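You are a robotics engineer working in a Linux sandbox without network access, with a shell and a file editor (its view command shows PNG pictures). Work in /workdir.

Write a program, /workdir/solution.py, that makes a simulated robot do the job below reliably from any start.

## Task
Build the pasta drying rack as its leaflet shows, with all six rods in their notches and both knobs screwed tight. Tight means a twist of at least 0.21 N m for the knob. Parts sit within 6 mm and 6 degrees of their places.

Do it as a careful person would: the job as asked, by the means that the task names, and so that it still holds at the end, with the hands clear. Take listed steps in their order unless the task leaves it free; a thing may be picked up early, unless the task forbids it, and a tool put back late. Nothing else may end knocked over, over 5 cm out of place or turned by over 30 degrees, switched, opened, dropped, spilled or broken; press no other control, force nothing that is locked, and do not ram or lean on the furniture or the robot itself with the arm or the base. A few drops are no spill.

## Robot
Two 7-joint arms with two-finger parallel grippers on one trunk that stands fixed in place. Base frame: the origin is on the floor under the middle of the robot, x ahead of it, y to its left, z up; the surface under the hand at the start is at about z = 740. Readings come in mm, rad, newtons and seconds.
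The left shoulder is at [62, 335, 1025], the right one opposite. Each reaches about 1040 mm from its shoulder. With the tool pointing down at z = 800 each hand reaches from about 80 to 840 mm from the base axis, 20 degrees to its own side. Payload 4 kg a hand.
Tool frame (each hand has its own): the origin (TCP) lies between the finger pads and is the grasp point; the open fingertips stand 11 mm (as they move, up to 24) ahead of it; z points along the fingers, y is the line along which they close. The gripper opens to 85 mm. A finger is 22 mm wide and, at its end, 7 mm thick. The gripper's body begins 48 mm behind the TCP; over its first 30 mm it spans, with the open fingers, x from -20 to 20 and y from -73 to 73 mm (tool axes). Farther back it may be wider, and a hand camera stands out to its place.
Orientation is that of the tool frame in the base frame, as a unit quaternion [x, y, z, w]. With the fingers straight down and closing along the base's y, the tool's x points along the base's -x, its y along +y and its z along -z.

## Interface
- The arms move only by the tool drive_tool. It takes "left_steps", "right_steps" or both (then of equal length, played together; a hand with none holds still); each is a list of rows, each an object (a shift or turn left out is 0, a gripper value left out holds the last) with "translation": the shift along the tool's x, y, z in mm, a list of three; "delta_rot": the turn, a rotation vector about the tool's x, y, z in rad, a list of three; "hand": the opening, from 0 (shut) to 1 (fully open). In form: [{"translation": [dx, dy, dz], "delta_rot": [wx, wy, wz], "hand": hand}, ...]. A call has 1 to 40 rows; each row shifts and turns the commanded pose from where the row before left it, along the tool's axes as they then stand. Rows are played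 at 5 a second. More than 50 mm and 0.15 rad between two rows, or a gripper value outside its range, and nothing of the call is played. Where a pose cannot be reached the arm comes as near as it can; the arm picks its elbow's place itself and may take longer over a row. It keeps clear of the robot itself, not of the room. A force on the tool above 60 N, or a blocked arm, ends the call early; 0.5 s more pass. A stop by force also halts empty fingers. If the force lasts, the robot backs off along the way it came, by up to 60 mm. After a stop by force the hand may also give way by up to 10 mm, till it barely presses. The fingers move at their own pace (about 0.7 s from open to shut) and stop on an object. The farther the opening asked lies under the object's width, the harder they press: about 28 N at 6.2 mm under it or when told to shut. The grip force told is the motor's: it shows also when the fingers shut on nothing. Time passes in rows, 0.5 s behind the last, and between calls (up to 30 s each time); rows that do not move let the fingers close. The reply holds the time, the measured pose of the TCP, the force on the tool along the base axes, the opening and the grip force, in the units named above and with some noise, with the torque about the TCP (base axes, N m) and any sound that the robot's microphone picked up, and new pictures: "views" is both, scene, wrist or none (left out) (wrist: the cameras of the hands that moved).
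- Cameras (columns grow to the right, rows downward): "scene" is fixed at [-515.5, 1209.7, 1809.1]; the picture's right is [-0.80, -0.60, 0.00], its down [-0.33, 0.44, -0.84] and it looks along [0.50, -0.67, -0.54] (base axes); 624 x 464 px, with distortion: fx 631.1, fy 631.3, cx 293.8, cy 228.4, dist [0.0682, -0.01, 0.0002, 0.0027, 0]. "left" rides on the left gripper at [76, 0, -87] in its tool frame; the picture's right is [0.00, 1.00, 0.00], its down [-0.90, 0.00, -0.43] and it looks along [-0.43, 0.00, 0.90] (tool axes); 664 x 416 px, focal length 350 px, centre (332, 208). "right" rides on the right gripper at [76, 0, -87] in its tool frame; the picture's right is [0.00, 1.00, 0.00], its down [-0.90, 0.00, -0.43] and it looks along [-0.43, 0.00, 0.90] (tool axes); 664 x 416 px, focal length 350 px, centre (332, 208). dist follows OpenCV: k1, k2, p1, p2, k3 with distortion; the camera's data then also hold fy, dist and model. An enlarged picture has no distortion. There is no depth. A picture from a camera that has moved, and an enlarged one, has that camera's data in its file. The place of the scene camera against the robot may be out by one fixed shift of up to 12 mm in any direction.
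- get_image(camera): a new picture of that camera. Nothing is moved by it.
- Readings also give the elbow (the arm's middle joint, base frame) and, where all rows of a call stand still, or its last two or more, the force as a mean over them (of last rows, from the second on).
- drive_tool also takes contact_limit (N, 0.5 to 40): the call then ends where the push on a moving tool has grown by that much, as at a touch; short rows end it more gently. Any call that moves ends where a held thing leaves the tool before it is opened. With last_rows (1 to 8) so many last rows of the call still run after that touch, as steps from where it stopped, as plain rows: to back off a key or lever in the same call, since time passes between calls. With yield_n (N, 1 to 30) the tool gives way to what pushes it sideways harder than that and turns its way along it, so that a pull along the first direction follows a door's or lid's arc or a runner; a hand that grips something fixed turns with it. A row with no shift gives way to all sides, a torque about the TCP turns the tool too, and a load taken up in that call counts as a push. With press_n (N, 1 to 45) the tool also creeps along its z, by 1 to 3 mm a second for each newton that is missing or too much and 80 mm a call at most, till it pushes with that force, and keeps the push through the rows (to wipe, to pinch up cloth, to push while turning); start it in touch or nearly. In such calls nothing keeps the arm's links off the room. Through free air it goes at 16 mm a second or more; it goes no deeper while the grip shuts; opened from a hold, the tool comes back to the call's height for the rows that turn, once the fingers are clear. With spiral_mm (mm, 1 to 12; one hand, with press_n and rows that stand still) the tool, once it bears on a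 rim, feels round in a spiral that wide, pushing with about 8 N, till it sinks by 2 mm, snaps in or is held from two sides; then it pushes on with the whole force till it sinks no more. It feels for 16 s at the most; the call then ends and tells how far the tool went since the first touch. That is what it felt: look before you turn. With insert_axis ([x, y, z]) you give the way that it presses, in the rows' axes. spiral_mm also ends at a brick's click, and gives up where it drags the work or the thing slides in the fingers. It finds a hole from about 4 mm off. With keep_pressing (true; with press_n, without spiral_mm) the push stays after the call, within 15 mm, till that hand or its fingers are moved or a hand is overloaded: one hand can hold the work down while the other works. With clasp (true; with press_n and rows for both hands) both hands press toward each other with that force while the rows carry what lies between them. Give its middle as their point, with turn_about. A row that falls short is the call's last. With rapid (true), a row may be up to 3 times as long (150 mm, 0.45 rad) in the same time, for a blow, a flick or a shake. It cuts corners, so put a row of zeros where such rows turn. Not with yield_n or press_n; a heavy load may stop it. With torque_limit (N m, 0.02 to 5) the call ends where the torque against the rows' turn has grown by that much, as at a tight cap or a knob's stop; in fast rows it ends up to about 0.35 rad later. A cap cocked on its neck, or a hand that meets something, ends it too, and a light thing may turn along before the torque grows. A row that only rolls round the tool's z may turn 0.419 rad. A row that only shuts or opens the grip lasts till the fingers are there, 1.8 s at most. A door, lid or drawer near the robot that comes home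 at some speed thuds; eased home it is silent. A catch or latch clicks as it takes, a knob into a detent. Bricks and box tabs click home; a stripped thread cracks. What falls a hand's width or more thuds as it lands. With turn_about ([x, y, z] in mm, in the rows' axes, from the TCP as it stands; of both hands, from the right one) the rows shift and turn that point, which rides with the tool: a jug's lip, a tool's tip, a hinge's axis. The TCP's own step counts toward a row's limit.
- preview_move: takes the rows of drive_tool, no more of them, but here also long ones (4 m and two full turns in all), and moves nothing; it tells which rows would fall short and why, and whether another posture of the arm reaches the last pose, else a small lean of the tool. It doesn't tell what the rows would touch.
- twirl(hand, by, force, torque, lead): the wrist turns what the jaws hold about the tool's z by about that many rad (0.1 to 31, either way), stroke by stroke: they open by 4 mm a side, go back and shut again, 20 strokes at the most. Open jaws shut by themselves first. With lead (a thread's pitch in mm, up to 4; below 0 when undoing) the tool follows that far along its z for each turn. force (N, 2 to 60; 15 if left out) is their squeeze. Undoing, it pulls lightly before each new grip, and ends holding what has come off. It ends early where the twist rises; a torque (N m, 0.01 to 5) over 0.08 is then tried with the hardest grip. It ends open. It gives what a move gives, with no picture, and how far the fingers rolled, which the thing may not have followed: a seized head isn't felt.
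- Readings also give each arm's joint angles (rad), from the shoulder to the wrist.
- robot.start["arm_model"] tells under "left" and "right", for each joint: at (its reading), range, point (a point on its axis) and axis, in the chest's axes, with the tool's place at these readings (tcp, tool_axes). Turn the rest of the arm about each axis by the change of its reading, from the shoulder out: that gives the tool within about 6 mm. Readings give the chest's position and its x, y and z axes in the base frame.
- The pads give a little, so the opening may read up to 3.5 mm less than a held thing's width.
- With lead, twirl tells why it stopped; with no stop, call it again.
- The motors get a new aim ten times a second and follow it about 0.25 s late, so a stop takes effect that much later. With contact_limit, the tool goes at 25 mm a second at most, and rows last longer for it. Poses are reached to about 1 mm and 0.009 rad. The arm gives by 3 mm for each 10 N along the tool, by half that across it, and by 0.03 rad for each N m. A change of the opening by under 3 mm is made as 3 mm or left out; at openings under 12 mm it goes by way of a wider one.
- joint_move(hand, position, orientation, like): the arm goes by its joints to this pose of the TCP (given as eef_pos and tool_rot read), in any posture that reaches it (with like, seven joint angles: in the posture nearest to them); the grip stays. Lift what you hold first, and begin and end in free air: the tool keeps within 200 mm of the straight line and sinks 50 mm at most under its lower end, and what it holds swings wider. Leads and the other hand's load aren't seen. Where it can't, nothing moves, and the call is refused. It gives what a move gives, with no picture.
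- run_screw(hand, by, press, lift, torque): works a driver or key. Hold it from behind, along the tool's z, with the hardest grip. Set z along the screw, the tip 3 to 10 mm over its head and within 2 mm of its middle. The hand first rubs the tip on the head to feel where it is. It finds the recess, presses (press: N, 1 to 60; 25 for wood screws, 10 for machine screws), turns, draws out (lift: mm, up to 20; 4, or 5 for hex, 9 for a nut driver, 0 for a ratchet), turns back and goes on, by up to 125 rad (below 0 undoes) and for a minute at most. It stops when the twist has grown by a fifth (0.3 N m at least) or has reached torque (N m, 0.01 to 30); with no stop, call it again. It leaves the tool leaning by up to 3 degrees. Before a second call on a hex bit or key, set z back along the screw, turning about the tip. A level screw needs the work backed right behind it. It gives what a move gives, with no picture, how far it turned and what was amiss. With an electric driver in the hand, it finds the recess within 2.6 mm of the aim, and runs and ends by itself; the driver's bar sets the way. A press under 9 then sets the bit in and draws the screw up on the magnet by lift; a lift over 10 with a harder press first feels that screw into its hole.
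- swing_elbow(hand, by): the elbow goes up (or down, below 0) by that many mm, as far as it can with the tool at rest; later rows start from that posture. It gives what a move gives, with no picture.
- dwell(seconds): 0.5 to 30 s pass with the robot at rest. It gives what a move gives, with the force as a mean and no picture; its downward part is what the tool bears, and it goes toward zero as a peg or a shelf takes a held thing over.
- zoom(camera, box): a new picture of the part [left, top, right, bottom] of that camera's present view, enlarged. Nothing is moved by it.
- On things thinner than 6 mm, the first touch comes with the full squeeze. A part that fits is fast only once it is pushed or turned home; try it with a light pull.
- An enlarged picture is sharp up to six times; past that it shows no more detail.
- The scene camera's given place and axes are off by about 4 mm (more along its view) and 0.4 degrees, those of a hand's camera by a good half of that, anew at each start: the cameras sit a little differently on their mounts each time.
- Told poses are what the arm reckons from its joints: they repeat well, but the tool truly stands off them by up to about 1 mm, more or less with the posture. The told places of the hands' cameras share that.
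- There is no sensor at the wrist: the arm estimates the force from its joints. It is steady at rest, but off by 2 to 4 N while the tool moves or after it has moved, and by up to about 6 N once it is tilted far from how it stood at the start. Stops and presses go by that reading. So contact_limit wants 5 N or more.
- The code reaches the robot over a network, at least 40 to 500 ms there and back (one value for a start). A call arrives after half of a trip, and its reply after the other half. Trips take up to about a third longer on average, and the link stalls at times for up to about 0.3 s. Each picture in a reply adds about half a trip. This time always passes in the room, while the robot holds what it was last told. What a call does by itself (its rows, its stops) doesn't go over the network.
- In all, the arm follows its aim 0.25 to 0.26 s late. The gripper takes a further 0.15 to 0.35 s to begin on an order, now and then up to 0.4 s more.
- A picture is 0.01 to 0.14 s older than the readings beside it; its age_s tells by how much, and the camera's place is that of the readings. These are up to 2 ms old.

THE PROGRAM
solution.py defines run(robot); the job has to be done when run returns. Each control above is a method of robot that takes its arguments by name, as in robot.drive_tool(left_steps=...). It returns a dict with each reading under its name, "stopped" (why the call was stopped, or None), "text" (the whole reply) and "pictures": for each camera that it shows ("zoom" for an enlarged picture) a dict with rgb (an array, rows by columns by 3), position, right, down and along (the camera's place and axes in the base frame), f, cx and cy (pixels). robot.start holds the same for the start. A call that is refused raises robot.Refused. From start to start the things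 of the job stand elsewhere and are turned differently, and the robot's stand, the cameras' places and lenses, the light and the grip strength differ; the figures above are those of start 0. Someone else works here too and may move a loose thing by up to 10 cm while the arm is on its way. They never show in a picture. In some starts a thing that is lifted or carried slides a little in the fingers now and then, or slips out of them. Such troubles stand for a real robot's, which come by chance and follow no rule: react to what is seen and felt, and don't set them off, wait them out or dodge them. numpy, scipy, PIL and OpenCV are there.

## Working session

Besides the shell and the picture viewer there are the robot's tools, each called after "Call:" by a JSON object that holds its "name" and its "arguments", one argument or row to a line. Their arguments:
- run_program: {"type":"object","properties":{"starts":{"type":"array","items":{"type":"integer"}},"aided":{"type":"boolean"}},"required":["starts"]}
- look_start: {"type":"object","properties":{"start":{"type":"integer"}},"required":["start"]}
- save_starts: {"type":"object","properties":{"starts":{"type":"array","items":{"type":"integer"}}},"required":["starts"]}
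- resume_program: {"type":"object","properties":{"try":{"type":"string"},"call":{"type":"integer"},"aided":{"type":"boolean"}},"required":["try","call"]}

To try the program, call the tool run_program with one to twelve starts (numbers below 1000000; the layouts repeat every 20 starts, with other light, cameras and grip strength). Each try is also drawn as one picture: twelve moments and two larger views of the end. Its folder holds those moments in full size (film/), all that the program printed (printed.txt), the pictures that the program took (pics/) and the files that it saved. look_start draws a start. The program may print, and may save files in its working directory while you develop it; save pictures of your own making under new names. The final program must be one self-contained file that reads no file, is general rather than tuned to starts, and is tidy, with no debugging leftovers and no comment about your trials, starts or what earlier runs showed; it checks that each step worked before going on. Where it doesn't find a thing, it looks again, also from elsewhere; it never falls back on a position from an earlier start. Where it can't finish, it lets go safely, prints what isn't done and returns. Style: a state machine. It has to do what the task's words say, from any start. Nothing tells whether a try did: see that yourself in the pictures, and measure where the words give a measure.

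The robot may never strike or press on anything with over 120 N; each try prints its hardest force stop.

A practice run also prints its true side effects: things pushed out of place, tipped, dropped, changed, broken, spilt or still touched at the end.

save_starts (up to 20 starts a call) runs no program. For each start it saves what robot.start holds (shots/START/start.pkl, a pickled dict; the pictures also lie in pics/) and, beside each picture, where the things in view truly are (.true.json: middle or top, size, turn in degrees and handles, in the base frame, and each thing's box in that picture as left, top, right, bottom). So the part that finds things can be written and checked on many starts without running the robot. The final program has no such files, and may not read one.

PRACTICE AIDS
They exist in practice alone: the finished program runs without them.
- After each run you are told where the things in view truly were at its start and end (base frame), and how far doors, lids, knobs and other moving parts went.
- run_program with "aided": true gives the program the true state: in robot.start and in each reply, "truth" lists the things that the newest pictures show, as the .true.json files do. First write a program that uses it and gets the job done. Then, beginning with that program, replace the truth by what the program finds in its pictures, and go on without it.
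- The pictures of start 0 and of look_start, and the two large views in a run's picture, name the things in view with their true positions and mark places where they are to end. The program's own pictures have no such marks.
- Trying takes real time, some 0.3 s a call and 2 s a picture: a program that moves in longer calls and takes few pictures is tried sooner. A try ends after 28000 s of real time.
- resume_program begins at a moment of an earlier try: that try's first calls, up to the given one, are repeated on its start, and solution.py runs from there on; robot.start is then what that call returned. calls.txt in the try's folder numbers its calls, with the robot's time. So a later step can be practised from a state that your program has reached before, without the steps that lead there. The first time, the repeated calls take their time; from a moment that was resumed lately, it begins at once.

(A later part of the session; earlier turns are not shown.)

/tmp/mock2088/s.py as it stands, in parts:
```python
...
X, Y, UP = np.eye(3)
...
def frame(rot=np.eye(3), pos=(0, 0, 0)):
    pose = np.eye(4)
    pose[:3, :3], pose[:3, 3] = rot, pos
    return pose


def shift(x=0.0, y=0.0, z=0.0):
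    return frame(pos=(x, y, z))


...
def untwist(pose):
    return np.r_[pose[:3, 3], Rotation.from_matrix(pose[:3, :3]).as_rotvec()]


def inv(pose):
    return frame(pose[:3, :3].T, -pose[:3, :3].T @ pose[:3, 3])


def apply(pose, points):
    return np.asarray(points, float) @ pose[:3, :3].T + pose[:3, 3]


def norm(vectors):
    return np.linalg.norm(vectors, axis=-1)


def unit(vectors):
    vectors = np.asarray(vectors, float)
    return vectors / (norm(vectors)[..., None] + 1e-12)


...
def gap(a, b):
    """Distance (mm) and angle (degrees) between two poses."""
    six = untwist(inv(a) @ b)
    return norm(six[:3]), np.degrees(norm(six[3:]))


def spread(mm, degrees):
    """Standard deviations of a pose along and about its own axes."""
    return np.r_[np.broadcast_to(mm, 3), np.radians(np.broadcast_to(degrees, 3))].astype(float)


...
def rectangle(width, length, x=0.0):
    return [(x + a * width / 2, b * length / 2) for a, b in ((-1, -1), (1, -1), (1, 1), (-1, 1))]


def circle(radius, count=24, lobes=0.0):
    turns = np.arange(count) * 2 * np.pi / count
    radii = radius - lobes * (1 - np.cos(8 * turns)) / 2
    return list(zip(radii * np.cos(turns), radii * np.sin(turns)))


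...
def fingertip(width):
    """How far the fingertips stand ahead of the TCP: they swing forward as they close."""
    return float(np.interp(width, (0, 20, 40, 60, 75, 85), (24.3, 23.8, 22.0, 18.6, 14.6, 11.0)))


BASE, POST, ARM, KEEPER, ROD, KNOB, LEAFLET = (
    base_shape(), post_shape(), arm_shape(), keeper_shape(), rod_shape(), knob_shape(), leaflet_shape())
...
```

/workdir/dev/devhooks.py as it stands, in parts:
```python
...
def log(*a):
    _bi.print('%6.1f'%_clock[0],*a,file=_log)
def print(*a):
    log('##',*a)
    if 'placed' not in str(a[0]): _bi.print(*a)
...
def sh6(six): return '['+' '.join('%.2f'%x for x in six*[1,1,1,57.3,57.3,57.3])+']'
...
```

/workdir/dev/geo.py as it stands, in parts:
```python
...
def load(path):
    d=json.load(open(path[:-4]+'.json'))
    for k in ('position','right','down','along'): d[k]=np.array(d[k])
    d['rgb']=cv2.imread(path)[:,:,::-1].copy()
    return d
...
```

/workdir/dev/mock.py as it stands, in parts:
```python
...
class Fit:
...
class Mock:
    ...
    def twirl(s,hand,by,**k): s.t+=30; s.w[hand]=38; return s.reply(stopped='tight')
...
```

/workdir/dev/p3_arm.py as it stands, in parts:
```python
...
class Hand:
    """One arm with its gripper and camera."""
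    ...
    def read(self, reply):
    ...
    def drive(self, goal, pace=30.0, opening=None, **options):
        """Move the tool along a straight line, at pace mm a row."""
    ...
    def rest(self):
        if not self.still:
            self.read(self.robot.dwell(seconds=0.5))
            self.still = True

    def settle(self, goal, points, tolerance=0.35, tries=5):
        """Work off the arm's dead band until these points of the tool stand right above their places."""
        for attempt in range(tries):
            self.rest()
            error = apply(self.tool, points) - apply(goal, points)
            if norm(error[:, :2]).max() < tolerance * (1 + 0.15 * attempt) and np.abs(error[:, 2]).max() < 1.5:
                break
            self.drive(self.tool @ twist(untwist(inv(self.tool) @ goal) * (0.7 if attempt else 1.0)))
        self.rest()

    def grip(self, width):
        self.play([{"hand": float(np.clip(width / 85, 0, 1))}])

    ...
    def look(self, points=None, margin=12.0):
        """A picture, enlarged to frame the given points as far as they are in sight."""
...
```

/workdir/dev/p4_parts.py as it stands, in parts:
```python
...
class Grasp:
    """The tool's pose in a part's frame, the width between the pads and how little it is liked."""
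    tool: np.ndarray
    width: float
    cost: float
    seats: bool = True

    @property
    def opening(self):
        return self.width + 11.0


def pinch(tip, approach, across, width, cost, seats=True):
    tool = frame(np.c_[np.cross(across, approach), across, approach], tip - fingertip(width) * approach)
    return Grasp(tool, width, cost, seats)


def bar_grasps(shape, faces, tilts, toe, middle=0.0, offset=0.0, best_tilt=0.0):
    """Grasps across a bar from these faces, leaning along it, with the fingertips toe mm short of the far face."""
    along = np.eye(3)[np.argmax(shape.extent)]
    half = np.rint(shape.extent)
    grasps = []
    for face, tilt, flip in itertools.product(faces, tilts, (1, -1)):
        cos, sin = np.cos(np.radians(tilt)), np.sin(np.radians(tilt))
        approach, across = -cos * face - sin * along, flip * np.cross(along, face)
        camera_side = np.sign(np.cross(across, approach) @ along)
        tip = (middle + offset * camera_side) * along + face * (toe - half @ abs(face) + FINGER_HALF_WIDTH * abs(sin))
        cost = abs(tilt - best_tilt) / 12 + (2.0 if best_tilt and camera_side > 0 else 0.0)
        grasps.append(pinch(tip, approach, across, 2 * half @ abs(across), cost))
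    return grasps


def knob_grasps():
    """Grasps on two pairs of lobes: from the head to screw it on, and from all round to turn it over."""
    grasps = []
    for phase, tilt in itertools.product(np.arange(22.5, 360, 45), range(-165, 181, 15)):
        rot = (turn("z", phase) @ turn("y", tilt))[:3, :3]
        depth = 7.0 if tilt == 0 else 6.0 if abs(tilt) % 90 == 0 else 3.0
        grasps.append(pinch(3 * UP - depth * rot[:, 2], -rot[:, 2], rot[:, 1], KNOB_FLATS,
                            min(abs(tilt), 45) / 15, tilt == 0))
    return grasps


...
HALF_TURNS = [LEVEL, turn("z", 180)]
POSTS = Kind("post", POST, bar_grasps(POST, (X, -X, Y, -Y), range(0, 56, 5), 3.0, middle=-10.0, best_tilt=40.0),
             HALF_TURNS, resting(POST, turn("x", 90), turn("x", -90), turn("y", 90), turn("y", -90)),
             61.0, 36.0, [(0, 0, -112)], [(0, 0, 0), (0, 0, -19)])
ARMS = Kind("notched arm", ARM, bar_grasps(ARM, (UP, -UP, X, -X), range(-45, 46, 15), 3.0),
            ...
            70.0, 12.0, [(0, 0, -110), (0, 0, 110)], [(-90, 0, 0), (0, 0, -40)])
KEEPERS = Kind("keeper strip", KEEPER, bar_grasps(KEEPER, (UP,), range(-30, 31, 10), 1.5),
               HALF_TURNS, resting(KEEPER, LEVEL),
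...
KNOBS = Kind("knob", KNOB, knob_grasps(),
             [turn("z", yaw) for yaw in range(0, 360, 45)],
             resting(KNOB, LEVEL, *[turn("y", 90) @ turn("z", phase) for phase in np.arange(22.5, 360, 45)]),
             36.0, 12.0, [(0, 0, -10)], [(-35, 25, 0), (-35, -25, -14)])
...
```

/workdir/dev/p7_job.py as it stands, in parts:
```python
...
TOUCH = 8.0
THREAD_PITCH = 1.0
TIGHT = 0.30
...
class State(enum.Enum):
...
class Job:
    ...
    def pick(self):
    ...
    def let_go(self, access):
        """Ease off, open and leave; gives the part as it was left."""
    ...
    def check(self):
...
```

```bash
cd /workdir; cat dev/p7_job.py dev/devhooks.py dev/jobhooks.py dev/build.sh dev/resume.sh
```

```text
# ----------------------------------------------------------------------------
# The job
# ----------------------------------------------------------------------------

TOUCH = 8.0
THREAD_PITCH = 1.0
TIGHT = 0.30
PECKS = [(0, 0)] + circle(0.9, 4) + circle(1.5, 6)


class State(enum.Enum):
    SURVEY = enum.auto()
    CHOOSE = enum.auto()
    PICK = enum.auto()
    LAY_DOWN = enum.auto()
    ALIGN = enum.auto()
    INSERT = enum.auto()
    SCREW = enum.auto()
    CHECK = enum.auto()
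    RECOVER = enum.auto()
    FINISH = enum.auto()
    END = enum.auto()


class Job:
    """The state machine that builds the rack."""

    def __init__(self, robot):
        self.robot = robot
        self.place = Workplace(robot)
        self.finder = Finder(self.place)
        self.plan = None
        self.troubles = 0

    def run(self, state=State.SURVEY):
        while state is not State.END:
            try:
                state = getattr(self, state.name.lower())()
            except (Trouble, self.robot.Refused) as trouble:
                print(f"{state.name}: {trouble}")
                self.troubles += 1
                state = State.RECOVER if self.troubles < 1 else State.END

    # Looking

    def look_twice(self, hand, points):
        """Pictures of the points from here and from a little to the side, where the hand then stays."""
        views = [hand.look(points)]
        for side in (65, -65, 35, -35):
            aside = shift(z=15) @ hand.tool @ shift(y=side)
            if self.place.within_reach(hand, aside):
                hand.drive(aside)
                return views + [hand.look(points)]
        return views

    def measure_load(self, hand, views, mm, degrees):
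        """Find the part in the hand. The pads fix it across; along them it may slide and swing."""
        load = hand.load
        across = np.abs(load.pose[1, :3]) > 0.8
        deviation = spread(np.where(across, 0.7, mm), np.where(across, degrees, 0.5))
        if load.kind is KNOBS:
            deviation = spread(mm / 2, (degrees, degrees, 2 * degrees))
        fit = Fit([view.in_tool_frame() for view in views], load.kind.shape, load.pose, deviation)
        if fit.support < 0.55:
            raise Trouble(f"the {load.kind.name} can't be made out in the hand")
        load.pose = fit.pose

    def supports(self, slot):
        """The parts that a slot's part is to sit on, the one that shows best first."""
        filled = {(each.kind, each.end): each.part for each in self.place.slots}
        if slot.kind is RODS:
            return [filled[ARMS, 0], filled[ARMS, 1]]
        kinds = {POSTS: (), ARMS: (POSTS,), KEEPERS: (ARMS, POSTS), KNOBS: (KEEPERS, POSTS)}[slot.kind]
        return [filled[kind, slot.end] for kind in kinds]

    def measure_supports(self, slot, views, mm):
        """Bring the rack's model into line with what these views show of a slot's supports."""
        place, parts = self.place, self.supports(slot)
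        if not parts:
            fit = Fit(views, BASE, place.base, spread((mm, mm, 0.5), (0.1, 0.1, mm / 3)), place.bodies()[1:])
            if fit.support < 0.55:
                raise Lost("the base is not where it was")
            place.move_rack(fit.pose @ inv(place.base))
        for order, part in enumerate(parts):
            deviation = spread((mm, mm, 0.7), (0.3, 0.3, 0.8)) if order == 0 else spread((1, 1, 0.4), (0.2, 0.2, 0.8))
            fit = Fit(views, part.kind.shape, part.pose, deviation, place.bodies(part))
            if order == 0 and fit.support < 0.5:
                raise Lost(f"a {part.kind.name} of the rack is not where it was")
            if order == 0:
                top = apply(inv(part.pose), (place.base @ slot.pose)[:3, 3]) * (part.kind is POSTS)
                place.move_rack(shift(*(apply(fit.pose, top) - apply(part.pose, top))))
            if fit.support >= 0.5:
                part.pose = fit.pose

    def seat(self, slot, like):
        """Where the slot's part is to sit on its supports as they stand: the twin pose nearest to like."""
        pose, parts = self.place.base @ slot.pose, self.supports(slot)
        if slot.kind is RODS:
            y = slot.pose[1, 3]
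            near, far = apply(parts[0].pose, (-5, y, 5)), apply(parts[1].pose, (-5, -y, 5))
            skew = heading(far - near) - heading(pose[:3, 2])
            pose = shift(*(near + far) / 2) @ turn("z", skew) @ frame(pose[:3, :3])
        elif parts:
            pose[:3, 3] = apply(parts[-1].pose, (0, 0, 97)) + (slot.pose[2, 3] - 173) * UP
        return min((pose @ twin for twin in slot.kind.twins), key=lambda each: gap(each, like)[1])

    # States

    def survey(self):
        self.finder.survey()
        return State.CHOOSE

    def choose(self):
        place = self.place
        empty = [slot for slot in place.slots if not slot.part]
        if not empty:
            return State.FINISH
        slots = [slot for slot in empty if slot.step == empty[0].step]
        kind = slots[0].kind
        parts = [part for part in place.loose if part.kind is kind]
        if not parts:
            raise Lost(f"no loose {kind.name} is in sight")
        for part in parts:
            part.normalise()
        self.plan = place.direct_plan(parts, slots)
        for part in parts:
            self.plan = self.plan or place.regrasp_plan(part, slots)
        if not self.plan:
            raise Trouble(f"no {kind.name} can be gripped so that it reaches its place")
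        return State.PICK

    def pick(self):
        place, part, pick = self.place, self.plan.part, self.plan.pick
        hand, grasp = pick.hand, pick.grasp
        hand.grip(grasp.opening)
        door = shift(*pick.door) @ part.pose @ grasp.tool
        place.travel(hand, door, pick.joints)
        views = self.look_twice(hand, part.corners)
        fit = Fit(views, part.kind.shape, part.pose, spread(3.0, 1.5), place.bodies(part))
        if fit.support < 0.55:
            raise Lost(f"the {part.kind.name} is not where it was")
        part.pose = fit.pose
        part.normalise()

        tool = part.pose @ grasp.tool
        hand.drive(shift(*pick.door) @ tool)
        near = shift(*pick.door * 0.45) @ tool
        hand.drive(near)
        hand.settle(near, [(0, 0, fingertip(grasp.opening))], 0.7)
        hand.drive(tool, 5, contact_limit=TOUCH)
        hand.rest()
        if gap(hand.tool, tool)[0] > 3.5:
            part.failed += ((hand, grasp),)
            raise Lost(f"the fingers met something on their way to the {part.kind.name}")
        hand.grip(0)
        hand.rest()
        if abs(hand.width - grasp.width) > 4:
            part.failed += ((hand, grasp),)
            raise Lost(f"the fingers missed the {part.kind.name}")

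        place.loose.remove(part)
        hand.load, hand.load_width = Part(part.kind, inv(hand.tool) @ part.pose), hand.width
        hand.load.pose[1, 3] = 0.0
        hand.nudge(LIFT * UP, 15)
        self.measure_load(hand, [hand.look()], 3.0, 3.0)
        return State.ALIGN if self.plan.slot else State.LAY_DOWN

    def lay_down(self):
        put = self.plan.put
        hand = put.hand
        tool = put.pose @ inv(hand.load.pose)
        self.place.travel(hand, shift(z=LIFT) @ tool, put.joints)
        self.measure_load(hand, [hand.look()], 3.0, 3.0)
        tool = put.pose @ inv(hand.load.pose)
        hand.drive(shift(z=14) @ tool)
        hand.drive(shift(z=-4) @ tool, 2, contact_limit=TOUCH - 2)
        part = self.let_go(put)
        self.place.loose.append(part)
        return State.CHOOSE

    def let_go(self, access):
        """Ease off, open and leave; gives the part as it was left."""
        hand = access.hand
        hand.rest()
        if hand.force[2] > 4:
            hand.nudge(0.3 * (hand.force[2] - 2) * UP)
        part = Part(hand.load.kind, hand.tool @ hand.load.pose)
        hand.load = None
        hand.grip(access.grasp.opening)
        hand.nudge(access.door, 15)
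        return part

    def align(self):
        slot, put = self.plan.slot, self.plan.put
        hand, kind = put.hand, slot.kind
        seat = self.seat(slot, put.pose)
        self.place.travel(hand, shift(z=kind.hover) @ seat @ inv(hand.load.pose), put.joints)
        views = []
        for x, y, up in kind.sights:
            tool = shift(z=kind.hover + up) @ seat @ inv(hand.load.pose)
            tool = shift(*(x * unit(tool[:3, 0] * (1, 1, 0)) + y * tool[:3, 1])) @ tool
            if not self.place.within_reach(hand, tool, 1.0):
                tool = shift(z=kind.hover) @ seat @ inv(hand.load.pose) @ shift(y=np.sign(y) * 30)
            hand.drive(tool)
            views.append(hand.look())
            self.measure_load(hand, views[-1:], *((4.0, 4.0) if len(views) == 1 else (1.0, 1.0)))
            self.measure_supports(slot, views, 3.0 if len(views) == 1 else 1.0)
            seat = self.seat(slot, seat)
        hand.drive(shift(z=kind.hover + kind.sights[-1][2]) @ seat @ inv(hand.load.pose))
        return State.SCREW if kind is KNOBS else State.INSERT

    def insert(self):
        slot, put = self.plan.slot, self.plan.put
        hand, kind = put.hand, slot.kind
        seat = self.seat(slot, put.pose)
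        for x, y in PECKS:
            tool = shift(x, y) @ seat @ inv(hand.load.pose)
            start = shift(z=kind.entry + 3) @ tool
            hand.drive(start, 8)
            hand.settle(start, apply(hand.load.pose, kind.nose))
            hand.drive(shift(z=-2) @ tool, 2.5, contact_limit=TOUCH)
            hand.rest()
            if hand.tool[2, 3] - tool[2, 3] < 2.5:
                slot.part = self.let_go(put)
                return State.CHECK
            hand.nudge((start[2, 3] - hand.tool[2, 3]) * UP, 8)
        raise Trouble(f"the {kind.name} doesn't go in")

    def screw(self):
        slot, put = self.plan.slot, self.plan.put
        hand = put.hand
        seat = self.seat(slot, put.pose)
        tool = seat @ inv(hand.load.pose)
        start = shift(z=KNOBS.entry + 3) @ tool
        hand.drive(start, 8)
        hand.settle(start, apply(hand.load.pose, KNOBS.nose))
        hand.drive(tool, 1.0, contact_limit=TOUCH - 2)
        hand.rest()
        print("knob over seat", hand.tool[2, 3] - tool[2, 3], hand.force)
        raise Trouble("stop here")

    def check(self):
        place, slot = self.place, self.plan.slot
        hand, part = self.plan.put.hand, slot.part
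        views = self.look_twice(hand, part.corners)
        fit = Fit(views, part.kind.shape, part.pose, spread(2.0, 1.2), place.bodies(part))
        self.measure_supports(slot, views, 1.5)
        part.pose = fit.pose
        part.normalise()
        mm, degrees = gap(self.seat(slot, part.pose), part.pose)
        print(f"{part.kind.name} placed: {mm:.1f} mm and {degrees:.1f} degrees off its seat")
        return State.CHOOSE

    def finish(self):
        for hand in self.place.hands:
            self.place.park(hand)
        return State.END


def run(robot):
    Job(robot).run()


import pickle as _pk, time as _tm, os as _os, builtins as _bi
_log=open('log.txt','w',buffering=1); _n=[0]; _clock=[0]; VERBOSE=[True]; _fits=open('fits.pkl','wb')
def log(*a):
    _bi.print('%6.1f'%_clock[0],*a,file=_log)
def print(*a):
    log('##',*a)
    if 'placed' not in str(a[0]): _bi.print(*a)
def show(T):
    return '%s %s'%(np.round(T[:3,3],1).tolist(),np.round(Rotation.from_matrix(T[:3,:3]).as_euler('ZYX',degrees=True),1).tolist())
def sh6(six): return '['+' '.join('%.2f'%x for x in six*[1,1,1,57.3,57.3,57.3])+']'
np.set_printoptions(precision=2,suppress=True,linewidth=200)
import warnings; warnings.filterwarnings('ignore','Gimbal')
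_look=Hand.look
def _look2(self,*a,**k):
    v=_look(self,*a,**k); _n[0]+=1; v.n=_n[0]
    _pk.dump(dict(png=cv2.imencode('.png',v.rgb)[1],f=v.focal,c=v.centre,camera=v.camera,tool=v.tool,width=v.width,side=self.side,
                  load=self.load and (self.load.kind.name,self.load.pose)),open('v%03d.pkl'%v.n,'wb'))
    return v
Hand.look=_look2
_fit=Fit.__init__
def _fit2(self,views,shape,guess,deviation,screens=(),*a,**k):
    _fit(self,views,shape,guess,deviation,screens,*a,**k)
    if VERBOSE[0]:
        ns=[getattr(v,'n',0) for v in views]; held=bool(views) and views[0].tool is LEVEL
        log('   fit',shape.name+'*'*held,ns,show(self.pose),'d',sh6(untwist(inv(guess)@self.pose)),'sup %.2f len %d'%(self.support,self.length))
        _pk.dump((ns,shape.name,guess,deviation,self.pose,[(s.name,p) for s,p in screens],self.support,held),_fits); _fits.flush()
Fit.__init__=_fit2
_cal=calibrate
def calibrate(hand,*a):
    VERBOSE[0]=False; m=hand.mount; p=_cal(hand,*a); VERBOSE[0]=True
    log('calibrated',hand.side,len(a[0]),sh6(untwist(inv(m)@hand.mount)),show(p)); return p
_read=Hand.read
def _read2(self,reply):
    self.reply=reply; _clock[0]=reply['clock']
    if reply['stopped']: log('   STOP',self.side,reply['stopped'][:150])
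    extra=[l for l in reply['text'].split('\n') if l.strip() and not l.startswith(('left_','right_','clock','chest','left joints','right joints'))]
    if extra and not reply['stopped']: log('   >>',self.side,' | '.join(extra)[:300])
    _read(self,reply)
Hand.read=_read2
_jump=Hand.jump
def _jump2(self,goal,joints):
    t=_clock[0]; _jump(self,goal,joints)
    log('  jump',self.side,show(goal),'dq %.2f'%np.abs(self.joints-joints).max(),'dt %.1f'%(_clock[0]-t))
Hand.jump=_jump2
_drive=Hand.drive
def _drive2(self,goal,pace=30.0,opening=None,**o):
    _drive(self,goal,pace,opening,**o)
    if o: log('  guarded',self.side,'left',(self.tool[:3,3]-goal[:3,3]).round(1),'F',self.force)
Hand.drive=_drive2
_settle=Hand.settle
def _settle2(self,goal,points,*a,**k):
    t=_clock[0]; _settle(self,goal,points,*a,**k)
    log('  settled',(apply(self.tool,points)-apply(goal,points)).round(2).tolist(),'dt %.1f'%(_clock[0]-t))
Hand.settle=_settle2


_calls=[0]
class _Spy:
    def __init__(self,robot): self._r=robot; self.truth=list(robot.start.get('truth',[]))
    def __getattr__(self,name):
        f=getattr(self._r,name)
        if name in('start','Refused'): return f
        def g(**k):
            _calls[0]+=1; r=f(**k)
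            if r.get('truth'):
                for t in r['truth']:
                    self.truth=[o for o in self.truth if not(o['name']==t['name'] and norm(np.subtract(o['centre'],t['centre']))<8)]+[t]
            return r
        return g
def _state(job):
    P=job.place; keep=[(h.robot,) for h in P.hands]
    import io
    class Pk(_pk.Pickler):
        def persistent_id(s,o):
            if o is job.robot: return ('robot',)
            if isinstance(o,Kind): return ('kind',KINDS.index(o))
            if isinstance(o,Grasp): return ('grasp',)+[(i,k.grasps.index(o)) for i,k in enumerate(KINDS) if o in k.grasps][0]
            if isinstance(o,View): return ('none',)
            if isinstance(o,type) and o.__name__ in _CL: return ('class',o.__name__)
    b=io.BytesIO(); Pk(b).dump(job); return b.getvalue()
_CL={c.__name__:c for c in (Shape,Job,Workplace,Finder,Hand,Kinematics,Part,Slot,Tray,Plan,Access)}
def _restore(data,robot):
    import io
    class Up(_pk.Unpickler):
        def persistent_load(s,p):
            return {'robot':lambda:robot,'kind':lambda:KINDS[p[1]],'grasp':lambda:KINDS[p[1]].grasps[p[2]],'none':lambda:None,'class':lambda:_CL[p[1]]}[p[0]]()
    return Up(io.BytesIO(data)).load()
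def _wrap(name):
    f=getattr(Job,name)
    def g(self):
        p=self.plan
        log('STATE',name,'call',_calls[0],*([p.part.kind.name,p.pick.hand.side,'tilt %d/%d'%tuple(angle((a.pose@a.pose[:0].sum() if 0 else a.pose@a.grasp.tool)[:3,2],-UP) for a in(p.pick,p.put)),show(p.part.pose),'->',show(p.put.pose)] if name=='pick' else []))
        for h in self.place.hands: h.reply=None
        open('s%04d_%s.pkl'%(_calls[0],name),'wb').write(_state(self))
        return f(self)
    setattr(Job,name,g)
for _s in State:
    if hasattr(Job,_s.name.lower()): _wrap(_s.name.lower())
def _truth_survey(self):
    W=self.place; views=self.overview(); T=W.robot.truth; W.loose=[]
    _pk.dump(T,open('truth.pkl','wb'))
    for t in T:
        c=shift(*t['centre'])@turn('z',t['yaw']); n=t['name']
        if n=='rack base': W.base=shift(*t['centre'][:2],794)@turn('z',t['yaw'])
        elif 'leaflet' in n: W.leaflet=shift(*t['centre'][:2],740)@turn('z',t['yaw'])@shift(0,-96,0)@turn('x',-29)
        elif n=='post': W.loose.append(Part(POSTS,c@turn('x',90)))
        elif n=='notched arm': W.loose.append(Part(ARMS,c))
        elif n=='rod': W.loose.append(Part(RODS,c@turn('z',90)@turn('x',90)))
        elif n=='keeper strip': W.loose.append(Part(KEEPERS,c))
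        elif n=='knob': W.loose.append(Part(KNOBS,c))
    p=min([p for p in W.loose if p.kind is POSTS],key=lambda p:p.pose[1,3]).pose
    W.trays=[Tray(shift(*p[:2,3],750)@turn('z',heading(p[:3,2]))@shift(-36,98),np.array([165,138]),True),
      Tray(shift(*np.mean([p.pose[:3,3] for p in W.loose if p.kind in (RODS,KEEPERS)],0)),np.array([170,135]),False)]
    if SURVEY_ONLY: self.calibrate(W.hands[0]); self.calibrate(W.hands[1]); raise SystemExit
    for h in W.hands: self.calibrate(h)
SURVEY_ONLY=False; RESUME=None
if not hasattr(Finder,'survey'): Finder.survey=_truth_survey
def run(robot):
    spy=_Spy(robot)
    if RESUME:
        import base64
        job=_restore(base64.b64decode(RESUME[2]),spy); _calls[0]=RESUME[0]
        r=spy.dwell(seconds=0.5)
        for h in job.place.hands: h.read(r)
        log('resumed'); job.run(State[RESUME[1].upper()])
    else:
        try: Job(spy).run()
        except SystemExit: pass
#!/bin/bash
# build.sh [exp file]: dev build with hooks; no argument: dev build of the job; "final": clean build
cd /workdir
if [ "$1" = final ]; then cat dev/p[0-9]_*.py > solution.py
elif [ -n "$1" ]; then cat dev/p[0-4]_*.py dev/devhooks.py $1 > solution.py
else cat dev/p[0-9]_*.py dev/devhooks.py dev/jobhooks.py > solution.py; fi
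python3 -m py_compile solution.py
#!/bin/bash
# resume.sh state.pkl : dev build that resumes from a saved state
cd /workdir; dev/build.sh; b=$(basename $1 .pkl); n=$((10#${b:1:4})); echo "RESUME=($n,'${b:6}','$(base64 -w0 $1)')" >> solution.py; [ -n "$2" ] && cat $2 >> solution.py; python3 -m py_compile solution.py
```

```bash
cd /workdir; grep -n "settled\|guarded" runs/011_start15/log.txt | head -40; tail -30 runs/011_start15/calls.txt
```

```text
35: 140.1   settled [[-0.35, -0.35, -0.12]] dt 1.1
36: 142.1   guarded left left [ 0.   0.4 -0.7] F [-0.9 -0.3 -1. ]
47: 177.3   settled [[0.98, 0.17, 0.14]] dt 10.8
49: 178.8   guarded left left [-0.1 -0.4 37.3] F [-0.5 -0.5  1.4]
50: 192.2   settled [[0.03, 0.08, -0.42]] dt 10.7
52: 193.6   guarded left left [ 0.2 -0.4 37.3] F [0.3 0.9 2.3]
53: 207.2   settled [[0.82, 0.42, -0.32]] dt 10.7
54: 211.2   guarded left left [0.8 0.9 1.2] F [-3.1  2.3  3. ]
65: 239.5   settled [[0.2, 0.58, 0.39]] dt 1.1
66: 241.5   guarded left left [ 0.  -0.6  0.1] F [ 1.5  3.3 -0.7]
78: 271.1   settled [[0.16, 0.21, 0.13]] dt 3.0
80: 272.8   guarded left left [ 0.4  0.9 35.8] F [ 0.7  0.1 -0.1]
81: 276.6   settled [[0.2, -0.18, 0.66]] dt 1.1
83: 278.3   guarded left left [ 0.   0.7 36. ] F [-2.   1.1 -0.1]
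84: 286.0   settled [[-0.24, -0.2, -0.03]] dt 5.0
85: 290.0   guarded left left [0.5 0.4 3.1] F [-1.8  0.5  7.4]
95: 315.1   settled [[-0.31, -0.29, 0.78]] dt 1.1
96: 317.1   guarded left left [-0.3  0.4 -1.2] F [-1.5  1.2 -1.1]
106: 340.5   settled [[0.16, 0.25, -0.31], [0.09, 0.27, -0.32]] dt 4.9
107: 343.9   guarded left left [-0.2 -0.2  1.4] F [ 0.7  0.9 -0.6]
117: 365.1   settled [[0.04, -0.53, 0.57]] dt 1.1
118: 367.2   guarded left left [ 0.3 -0.9 -0.6] F [ 1.1 -1.1  2.3]
129: 395.1   settled [[0.25, -0.13, 0.16], [0.25, -0.13, 0.11]] dt 5.0
130: 398.5   guarded left left [ 0.9 -0.5  2.5] F [-0.3 -1.8  5.9]
140: 425.4   settled [[0.02, 0.23, 0.13]] dt 3.0
141: 427.4   guarded left left [-0.5 -0.2  0.1] F [ 0.7 -1.8  0.3]
153: 456.4   settled [[0.16, 0.27, 0.52], [-0.06, -0.45, 0.07]] dt 10.7
154: 458.4   guarded left left [ 0.1 -0.4  1.7] F [-1.8 -1.1  3.2]
164: 480.6   settled [[-0.22, -0.41, -0.29]] dt 3.2
165: 482.6   guarded left left [-0.3 -0.2 -0.6] F [-1.7 -0.6  1.1]
177: 511.2   settled [[0.14, 0.76, 0.71], [-0.27, -0.6, -0.49]] dt 10.7
178: 513.2   guarded left left [ 0.5 -0.1  1.6] F [ 1.1 -1.1  2.6]
188: 532.4   settled [[-0.17, -0.05, 0.56]] dt 1.1
189: 534.4   guarded left left [ 0.1  0.1 -0.8] F [ 0.3 -0.2  0.7]
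201: 563.7   settled [[-0.43, -0.39, -0.35], [-0.3, 0.07, -0.25]] dt 10.7
202: 565.7   guarded left left [ 0.6 -0.2  0.7] F [ 1.6 -2.2 -0.6]
213: 586.2   settled [[-0.22, 0.07, -0.42]] dt 1.1
214: 588.4   guarded left left [-0.3  0.2  0.9] F [ 0.9 -2.4 -1. ]
226: 616.8   settled [[-0.27, 0.01, -0.62], [-0.47, -0.66, -0.01]] dt 10.8
227: 618.8   guarded left left [0.2 0.4 1.4] F [ 0.6 -2.   1.1]
553 715.1 s dwell
554 715.9 s drive_tool
555 717.0 s dwell
556 717.9 s drive_tool
557 719.0 s dwell
558 719.8 s drive_tool
559 720.9 s dwell
560 721.7 s drive_tool
561 722.8 s dwell
562 724.8 s drive_tool
563 726.0 s dwell
564 727.2 s drive_tool
565 728.8 s drive_tool
566 729.9 s dwell
567 730.0 s get_image
568 731.3 s drive_tool
569 732.5 s dwell
570 732.6 s get_image
571 734.1 s drive_tool
572 738.4 s joint_move
573 739.5 s dwell
574 739.6 s zoom
575 741.0 s drive_tool
576 742.1 s dwell
577 742.2 s zoom
578 743.5 s drive_tool
579 744.6 s drive_tool
580 745.7 s dwell
581 747.7 s drive_tool
582 748.8 s dwell
```

```bash
cd /workdir; cat dev/mock.py; cat dev/t6.py; cat dev/ov.py; cat dev/lay.py
```

```text
# offline kinematic dry run: mock.py starts...
import sys,os,pickle,glob,time,numpy as np
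sys.path.insert(0,'/workdir/dev'); from lay import things
src=''.join(open(f).read() for f in sorted(glob.glob('/workdir/dev/p[0-9]_*.py'))+['/workdir/dev/devhooks.py','/workdir/dev/jobhooks.py'])
d=f'/tmp/mock{os.getpid()}'; os.makedirs(d,exist_ok=True); os.chdir(d); open('s.py','w').write(src)
exec(compile(src,d+'/s.py','exec'))
class Fit:
    def __init__(s,views,shape,guess,dev,screens=()): s.pose=guess; s.support=1; s.length=500; s.information=np.eye(6)
calibrate=lambda h,v,s,p,d:p
Finder.survey=_truth_survey
if hasattr(Finder,'inspect'): Finder.inspect=lambda s,p,*a: None
_JOB=[None]; _ji=Job.__init__
def _ji2(s,r): _ji(s,r); _JOB[0]=s
Job.__init__=_ji2
class Mock:
    class Refused(Exception): pass
    def __init__(s,n):
        s.start=pickle.load(open(f'/workdir/shots/{n}/start.pkl','rb')); s.start['truth']=things(n); s.t=0; s.calls=0; s.pics=0
        chest=frame(np.array(s.start['chest axes']).T,s.start['chest position'])
        s.k={h:Kinematics(s.start['arm_model'][h],chest) for h in('left','right')}
        s.q={h:np.array(s.start[h+'_joint angles']) for h in s.k}; s.T={h:s.k[h].forward(s.q[h])[2] for h in s.k}; s.w={h:85 for h in s.k}
    def reply(s,**k):
        s.calls+=1; s.t+=0.3; r=dict(stopped=None,text='',clock=s.t,pictures={}); r.update(k)
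        for h in s.k: r.update({h+'_tool_rot':Rotation.from_matrix(s.T[h][:3,:3]).as_quat(),h+'_eef_pos':s.T[h][:3,3],h+'_joint angles':s.q[h],h+'_grip_width':s.w[h],h+'_finger_force':0,h+'_contact_force':[0,0,0],h+'_torque':[0,0,0]})
        return r
    def dwell(s,seconds): s.t+=seconds; return s.reply()
    def joint_move(s,hand,position,orientation,like):
        s.t+=np.abs(s.q[hand]-like).max()/0.33+0.5; s.q[hand]=np.array(like); s.T[hand]=frame(Rotation.from_quat(orientation).as_matrix(),position); return s.reply()
    def drive_tool(s,left_steps=None,right_steps=None,**o):
        h='left' if left_steps else 'right'; rows=left_steps or right_steps; s.t+=0.5+0.2*len(rows)
        for r in rows:
            assert norm(r.get('translation',[0,0,0]))<=50
            s.T[h]=s.T[h]@twist(np.r_[r.get('translation',[0,0,0]),r.get('delta_rot',[0,0,0])])
            if 'hand' in r: s.w[h]=r['hand']*85 or _JOB[0].plan.pick.grasp.width
            q,_,c=s.k[h].solve(s.T[h]); ch=np.where(np.isfinite(c),np.abs(q-s.q[h]).max(1),np.inf)
            if 'translation' not in r: pass
            elif ch.min()>0.6: _bi.print('  !! drive out of reach',h,show(s.T[h]),sys._getframe(5).f_code.co_name,sys._getframe(6).f_code.co_name)
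            else: s.q[h]=q[np.argmin(ch)]
        return s.reply()
    def twirl(s,hand,by,**k): s.t+=30; s.w[hand]=38; return s.reply(stopped='tight')
    def get_image(s,camera): s.pics+=1; return s.reply(pictures=s.start['pictures'])
    def zoom(s,camera,box): s.pics+=1; return s.reply(pictures={'zoom':s.start['pictures'][camera]})
_pk.dump=lambda *a:None; _state=lambda j:b''
if os.environ.get('PATCH'): exec(open('/workdir/'+os.environ['PATCH']).read())
for n in map(int,sys.argv[1:]):
    m=Mock(n); t=time.time(); run(m); _bi.print(n,'sim %.0f s, calls %d, pics %d, real %.0f s, built %d'%(m.t,m.calls,m.pics,time.time()-t,len(_JOB[0].place.built)),d,flush=True)
import pickle,numpy as np,time,glob,sys
for f in sorted(glob.glob('dev/p[1-5]_*.py'))+['dev/dbg.py']: exec(open(f).read())
sys.path.insert(0,'dev'); from lay import things
LEAF=Shape('leaf').solid((-210,-96,0),(210,96,30)).solid((-210,-60,0),(210,96,130)).solid((-210,0,0),(210,96,265))
def tpose(t):
    c=shift(*t['centre'])@turn('z',t['yaw'])
    n=t['name']
    if n=='post': return Part(POSTS,c@turn('x',90))
    if n=='notched arm': return Part(ARMS,c)
    if n=='rod': return Part(RODS,c@turn('z',90)@turn('x',90))
    if n=='keeper strip': return Part(KEEPERS,c)
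    if n=='knob': return Part(KNOBS,c@turn('y',90 if t['tilt']>60 else 0)@turn('z',22.5))
def world(n):
    class R: start=pickle.load(open(f'shots/{n}/start.pkl','rb'))
    W=Workplace(R)
    for t in things(n):
        if t['name']=='rack base': W.base=shift(*t['centre'][:2],794)@turn('z',t['yaw'])
        elif 'leaflet' in t['name']: W.leaflet=shift(*t['centre'][:2],740)@turn('z',t['yaw'])@shift(0,-96,0)@turn('x',-29)
        elif tpose(t): W.loose.append(tpose(t))
    p=min([p for p in W.loose if p.kind is POSTS],key=lambda p:p.pose[1,3]).pose
    W.trays.append(Tray(shift(*p[:2,3],750)@turn('z',heading(p[:3,2]))@shift(-36,98),np.array([165,138]),True))
    r=np.mean([p.pose[:3,3] for p in W.loose if p.kind in (RODS,KEEPERS)],0)
    W.trays.append(Tray(shift(*r),np.array([170,135]),False))
    return W
if __name__=='__main__':
  for n in map(int,sys.argv[1:]):
    W=world(n); out=[]; t0=time.time()
    while True:
        todo=[s for s in W.slots if not s.part]
        if not todo: break
        slots=[s for s in todo if s.step==todo[0].step]; parts=[p for p in W.loose if p.kind is slots[0].kind]
        if not parts: break
        t=time.time(); plan=W.direct_plan(parts,slots)
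        if plan is None:
            plan=W.regrasp_plan(parts[0],slots) or (parts[1:] and W.regrasp_plan(parts[1],slots)) or None
            if plan is None: out.append('FAIL '+slots[0].kind.name); slots[0].part=parts[0]; W.loose.remove(parts[0]); continue
        part,a,slot,b=plan.part,plan.pick,plan.slot,plan.put
        tl=lambda a:angle((a.pose@a.grasp.tool)[:3,2],-UP)
        out.append('%s%s:%s%d/%d(%.0f)'%('' if slot else '*',part.kind.name[:2],a.hand.side[0],round(tl(a)),round(tl(b)),a.cost+b.cost)+('' if time.time()-t<3 else ' %ds'%(time.time()-t)))
        part.pose=b.pose
        if slot: slot.part=part; W.loose.remove(part)
    print(n,' '.join(out),'%.0fs'%(time.time()-t0),flush=True)
# usage: ov.py run cols scale n1 n2 ...  -> dev/m1.png with the fits drawn
import glob
for f in sorted(glob.glob('dev/p[1-6]_*.py'))+['dev/dbg.py']: exec(open(f).read())
sys.path.insert(0,'dev'); from mont import mont
run=sys.argv[1]; run=run if '/' in run else glob.glob('runs/'+run+'*')[0]
F=loadfits(run); ims=[]; ns=[int(a) for a in sys.argv[4:]]
for n in ns:
    v=loadview(run,n); items=[(SH[f[1]],v.tool@f[4] if f[7] else f[4]) for f in F if n in f[0] and f[1] in SH][-4:]
    ims.append(overlay(v,items,scale=float(sys.argv[3])))
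mont(ims,'dev/m1.png',int(sys.argv[2]),1,ns)
import json,glob,numpy as np,cv2
def things(n):
    out=[]
    for f in glob.glob(f'/workdir/shots/{n}/pics/*.true.json'):
        for t in json.load(open(f))['things']:
            if not any(o['name']==t['name'] and o['centre']==t['centre'] for o in out): out.append(t)
    return out
if __name__=='__main__':
    ims=[]
    for n in range(20):
        T=things(n); s=0.33
        im=np.full((int(700*s),int(1150*s),3),255,np.uint8)
        P=lambda x,y:(int((720-y)*s*16),int((880-x)*s*16))
        cv2.line(im,P(220,720),P(220,-430),(200,200,200),1,cv2.LINE_AA,4)
        for t in T:
            a,b,c=t['size']
            if t['name']=='post': b=c
            R=np.radians(t['yaw']); ux=np.array([np.cos(R),np.sin(R)]); uy=np.array([-ux[1],ux[0]])
            pts=[np.array(t['centre'][:2])+i*a/2*ux+j*b/2*uy for i,j in((1,1),(1,-1),(-1,-1),(-1,1))]
            col={'post':(0,140,200),'notched arm':(0,0,160),'knob':(0,0,0),'rod':(0,160,0),'keeper strip':(160,0,160)}.get(t['name'],(160,100,0))
            cv2.polylines(im,[np.array([P(*p) for p in pts])],True,col,1,cv2.LINE_AA,4)
            if t['name'] in('knob','notched arm') and t['tilt']: cv2.putText(im,str(t['tilt']),tuple(v//16+6 for v in P(*t['centre'][:2])),0,0.35,(255,0,0),1)
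        cv2.putText(im,f'{n} ({len(T)})',(3,14),0,0.5,(0,0,255),1); cv2.rectangle(im,(0,0),(im.shape[1]-1,im.shape[0]-1),(0,0,0))
        ims.append(im)
        print(n,[(t['name'][:4],[int(v) for v in t['centre']],int(t['yaw']),t['tilt']) for t in T if t['name'] in('knob','notched arm')])
    cv2.imwrite('/workdir/dev/m1.png',np.vstack([np.hstack(ims[i:i+4]) for i in range(0,20,4)]))
```

```bash
cd /workdir; python3 - <<'E'
import re
def sub(f,a,b):
    s=open(f).read(); assert s.count(a)==1,(f,a,s.count(a)); open(f,'w').write(s.replace(a,b))
sub('dev/p4_parts.py','''    """The tool's pose in a part's frame, the width between the pads and how little it is liked."""
    tool: np.ndarray
    width: float
    cost: float
    seats: bool = True

    @property
    def opening(self):
        return self.width + 11.0


def pinch(tip, approach, across, width, cost, seats=True):
    tool = frame(np.c_[np.cross(across, approach), across, approach], tip - fingertip(width) * approach)
    return Grasp(tool, width, cost, seats)


def bar_grasps(shape, faces, tilts, toe, middle=0.0, offset=0.0, best_tilt=0.0):''','''    """The tool's pose in a part's frame, the pads' distance when shut and open, and how little it is liked."""
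    tool: np.ndarray
    width: float
    opening: float
    cost: float
    seats: bool


def pinch(tip, approach, across, width, cost, play=11.0, seats=True):
    tool = frame(np.c_[np.cross(across, approach), across, approach], tip - fingertip(width) * approach)
    return Grasp(tool, width, width + play, cost, seats)


def bar_grasps(shape, faces, tilts, toe, middle=0.0, offset=0.0, best_tilt=0.0, play=11.0):''')
sub('dev/p4_parts.py','2 * half @ abs(across), cost))','2 * half @ abs(across), cost, play))')
sub('dev/p4_parts.py','min(abs(tilt), 45) / 15, tilt == 0))','min(abs(tilt), 45) / 15, seats=tilt == 0))')
sub('dev/p4_parts.py','range(-30, 31, 10), 1.5),','range(-30, 31, 10), 1.5, play=6.5),')
sub('dev/p4_parts.py','middle=-10.0','middle=-42.0')
sub('dev/p4_parts.py','[(0, 0, 0), (0, 0, -19)]','[(0, 25, 0), (0, 0, -12)]')
s=open('dev/p3_arm.py').read()
a=s.index('    def settle('); b=s.index('    def grip(')
s=s[:a]+'''    def descend(self, goal, points, way=UP, tolerance=0.3):
        """Come onto a pose against the given way until these points of the tool stand in line with their places.

        Each leg corrects the one before; as all run the same way, the joints' friction does not turn round.
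        """
        for heights in ((12, 6, 0), (9, 6, 3, 0), (9, 6, 3, 0)):
            for height in heights:
                self.drive(shift(*height * way) @ goal, 15)
            if norm(np.cross(apply(self.tool, points) - apply(goal, points), way)).max() < tolerance:
                break
            tolerance *= 1.5

'''+s[b:]
open('dev/p3_arm.py','w').write(s)
sub('dev/p7_job.py','''        near = shift(*pick.door * 0.45) @ tool
        hand.drive(near)
        hand.settle(near, [(0, 0, fingertip(grasp.opening))], 0.7)
''','''        hand.descend(shift(*pick.door * 0.4) @ tool, [(0, 0, fingertip(grasp.opening))], unit(pick.door), 0.7)
''')
sub('dev/p7_job.py','''            tool = shift(x, y) @ seat @ inv(hand.load.pose)
            start = shift(z=kind.entry + 3) @ tool
            hand.drive(start, 8)
            hand.settle(start, apply(hand.load.pose, kind.nose))
''','''            tool = seat @ inv(hand.load.pose)
            tool = shift(*x * np.cross(tool[:3, 1], UP) + y * tool[:3, 1]) @ tool
            start = shift(z=kind.entry + 3) @ tool
            hand.descend(start, apply(hand.load.pose, kind.nose))
''')
sub('dev/p7_job.py','PECKS = [(0, 0)] + circle(0.9, 4) + circle(1.5, 6)','PECKS = [(0, 0), (0.8, 0), (-0.8, 0), (0, 0.7), (0, -0.7), (1.6, 0), (-1.6, 0), *rectangle(1.8, 1.6)]')
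s=open('dev/p7_job.py').read()
a=s.index('        hand.drive(start, 8)\n        hand.settle(start, apply(hand.load.pose, KNOBS'); b=s.index('    def check(')
s=s[:a]+'''        hand.descend(start, apply(hand.load.pose, KNOBS.nose))
        hand.drive(tool, 1.0, contact_limit=TOUCH - 2)
        hand.rest()
        print("knob over seat", hand.tool[2, 3] - tool[2, 3], hand.force)
        hand.look()
        load, hand.load = hand.load, None
        for _ in range(8):
            reply = self.robot.twirl(hand=hand.side, by=9.42, force=15, torque=TIGHT, lead=THREAD_PITCH)
            log(reply["text"], [k for k in reply])
            hand.read(reply)
            print("knob over seat", hand.tool[2, 3] - tool[2, 3], hand.force, hand.stopped)
            Fit([hand.look()], KNOB, hand.tool @ load.pose, spread((1, 1, 3), (2, 2, 20)))
            if hand.stopped:
                break
        hand.load = load
        slot.part = self.let_go(put)
        return State.CHECK

'''+s[b:]
open('dev/p7_job.py','w').write(s)
s=open('dev/devhooks.py').read()
a=s.index('_settle=Hand.settle')
s=s[:a]+'''_descend=Hand.descend
def _descend2(self,goal,points,*a,**k):
    t=_clock[0]; _descend(self,goal,points,*a,**k)
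    log('  descended',(apply(self.tool,points)-apply(goal,points)).round(2).tolist(),'dt %.1f'%(_clock[0]-t))
Hand.descend=_descend2
_rest=Hand.rest
def _rest2(self):
    T=self.tool; s=self.still; _rest(self)
    if not s and gap(T,self.tool)[0]>0.15: log('  creep',sh6(untwist(inv(T)@self.tool)))
Hand.rest=_rest2
'''
open('dev/devhooks.py','w').write(s)
E
export OMP_NUM_THREADS=1; timeout 500 python3 dev/mock.py 15; ls runs/011_start15/s057*; dev/resume.sh runs/011_start15/s0570_choose.pkl
```

```text
knob over seat 0.0 [0 0 0]
knob over seat 0.0 [0 0 0] tight
knob over seat 0.0 [0 0 0] tight
knob over seat 0.0 [0 0 0] tight
knob over seat 0.0 [0 0 0] tight
knob over seat 0.0 [0 0 0] tight
knob over seat 0.0 [0 0 0] tight
knob over seat 0.0 [0 0 0] tight
knob over seat 0.0 [0 0 0] tight
knob over seat 0.0 [0 0 0]
knob over seat 0.0 [0 0 0] tight
knob over seat 0.0 [0 0 0] tight
knob over seat 0.0 [0 0 0] tight
knob over seat 0.0 [0 0 0] tight
knob over seat 0.0 [0 0 0] tight
knob over seat 0.0 [0 0 0] tight
knob over seat 0.0 [0 0 0] tight
knob over seat 0.0 [0 0 0] tight
15 sim 1348 s, calls 677, pics 130, real 8 s, built 14 /tmp/mock2442
runs/011_start15/s0570_choose.pkl
runs/011_start15/s0570_pick.pkl
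```

```bash
cd /workdir; python3 - <<'E'
s=open('dev/p7_job.py').read()
s=s.replace('''            if hand.stopped:
                break
        hand.load = load''','''            if reply["stopped"]:
                break
        hand.load = load''')
open('dev/p7_job.py','w').write(s)
E
dev/resume.sh runs/011_start15/s0570_choose.pkl
```

```text
(no output)
```

Call:
{"name": "resume_program", "arguments": {
  "try": "runs/011_start15",
  "call": 570,
  "aided": true
}}

```text
start 15: the program ran to its end; ended at 761 s after 21 calls; force stops 0; side effects: none; picture: runs/012_start15/film.png
truly, at the start (base frame, mm): rack base middle [395.0, 171.0, 767.0], turned -16.0 degrees; post middle [446.0, 355.0, 764.0], turned 90.0 degrees; notched arm middle [449.0, 485.0, 761.0], turned -90.0 degrees; keeper strip middle [492.0, -157.0, 763.0], turned -176.0 degrees; post middle [446.0, 417.0, 764.0], turned 90.0 degrees; notched arm middle [449.0, 549.0, 761.0], turned -90.0 degrees; keeper strip middle [537.0, -154.0, 763.0], turned -176.0 degrees; rod middle [263.0, -171.0, 764.0], turned -86.0 degrees; rod middle [300.0, -169.0, 764.0], turned -86.0 degrees; rod middle [337.0, -166.0, 764.0], turned -86.0 degrees; rod middle [374.0, -164.0, 764.0], turned -86.0 degrees; rod middle [411.0, -162.0, 764.0], turned -86.0 degrees; rod middle [448.0, -160.0, 764.0], turned -86.0 degrees; knob middle [301.0, 550.0, 760.0], turned -45.0 degrees; knob middle [290.0, 461.0, 760.0], turned -149.0 degrees; pasta rack leaflet middle [738.0, 151.0, 873.0], turned -98.0 degrees
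truly, at the end (base frame, mm): rack base middle [395.0, 171.0, 767.0], turned -16.0 degrees; post middle [505.0, 138.0, 870.0], turned 163.0 degrees; notched arm middle [284.0, 203.0, 949.0], turned -17.0 degrees; keeper strip middle [492.0, -157.0, 763.0], turned -177.0 degrees; post middle [284.0, 203.0, 870.0], turned 163.0 degrees; notched arm middle [505.0, 138.0, 949.0], turned 163.0 degrees; keeper strip middle [586.0, -148.0, 766.0], turned 141.0 degrees; rod middle [413.0, 230.0, 953.0], turned -17.0 degrees; rod middle [377.0, 111.0, 953.0], turned -16.0 degrees; rod middle [366.0, 79.0, 953.0], turned -16.0 degrees; rod middle [421.0, 262.0, 953.0], turned -17.0 degrees; rod middle [402.0, 197.0, 953.0], turned -16.0 degrees; rod middle [387.0, 143.0, 953.0], turned -16.0 degrees; knob middle [301.0, 550.0, 760.0], turned -45.0 degrees; knob middle [290.0, 461.0, 760.0], turned -149.0 degrees; rod board middle [404.0, -162.0, 753.0], turned -87.0 degrees
ALIGN: the keeper strip slipped out of the right hand
```

```bash
cd /workdir; cat runs/012_start15/log.txt; ls runs/012_start15 runs/012_start15/pics
```

```text
 733.8 resumed
 733.8 STATE choose call 571
 733.8 STATE pick call 571 keeper strip right tilt 0/0 [537.0, -154.0, 763.0] [-176.0, 0.0, 0.0] -> [282.9, 204.5, 965.0] [163.5, -0.1, -0.0]
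 739.6   jump left [438.6, 535.8, 1424.9] [70.9, -45.5, 147.1] dq 0.01 dt 4.0
 742.6   jump right [537.0, -154.0, 852.8] [94.0, 0.0, 180.0] dq 0.01 dt 3.0
 743.7   creep [-0.31 0.18 -0.70 0.00 0.00 0.00]
 746.2   creep [0.03 -0.40 0.00 -0.08 0.08 -0.00]
 746.2    fit keeper [1, 2] [536.6, -153.2, 762.8] [-176.5, 0.1, 0.1] d [0.34 -0.82 -0.25 0.12 0.14 -0.48] sup 0.96 len 994
 750.6   descended [[0.16, -0.29, -0.01]] dt 2.9
 752.4   guarded right left [0.2 0.2 0.9] F [ 0.2 -1.4  3.3]
 758.5   creep [0.10 0.01 -0.30 -0.08 0.08 0.00]
 758.5    fit keeper* [3] [-0.9, 0.3, 21.6] [-90.0, 0.5, -179.6] d [-0.32 0.68 -0.63 0.32 -0.03 -0.02] sup 0.92 len 235
 758.5 STATE align call 590
 760.5    STOP right stopped (right hand): the held thing left the tool; the commanded pose is now the measured one
 760.5 ## ALIGN: the keeper strip slipped out of the right hand
runs/012_start15:
calls.txt
film
film.png
fits.pkl
log.txt
pics
printed.txt
s0571_choose.pkl
s0571_pick.pkl
s0590_align.pkl
solution.py
v001.pkl
v002.pkl
v003.pkl

runs/012_start15/pics:
622_left.json
622_left.png
628_zoom.json
628_zoom.png
631_zoom.json
631_zoom.png
642_right.json
642_right.png
```

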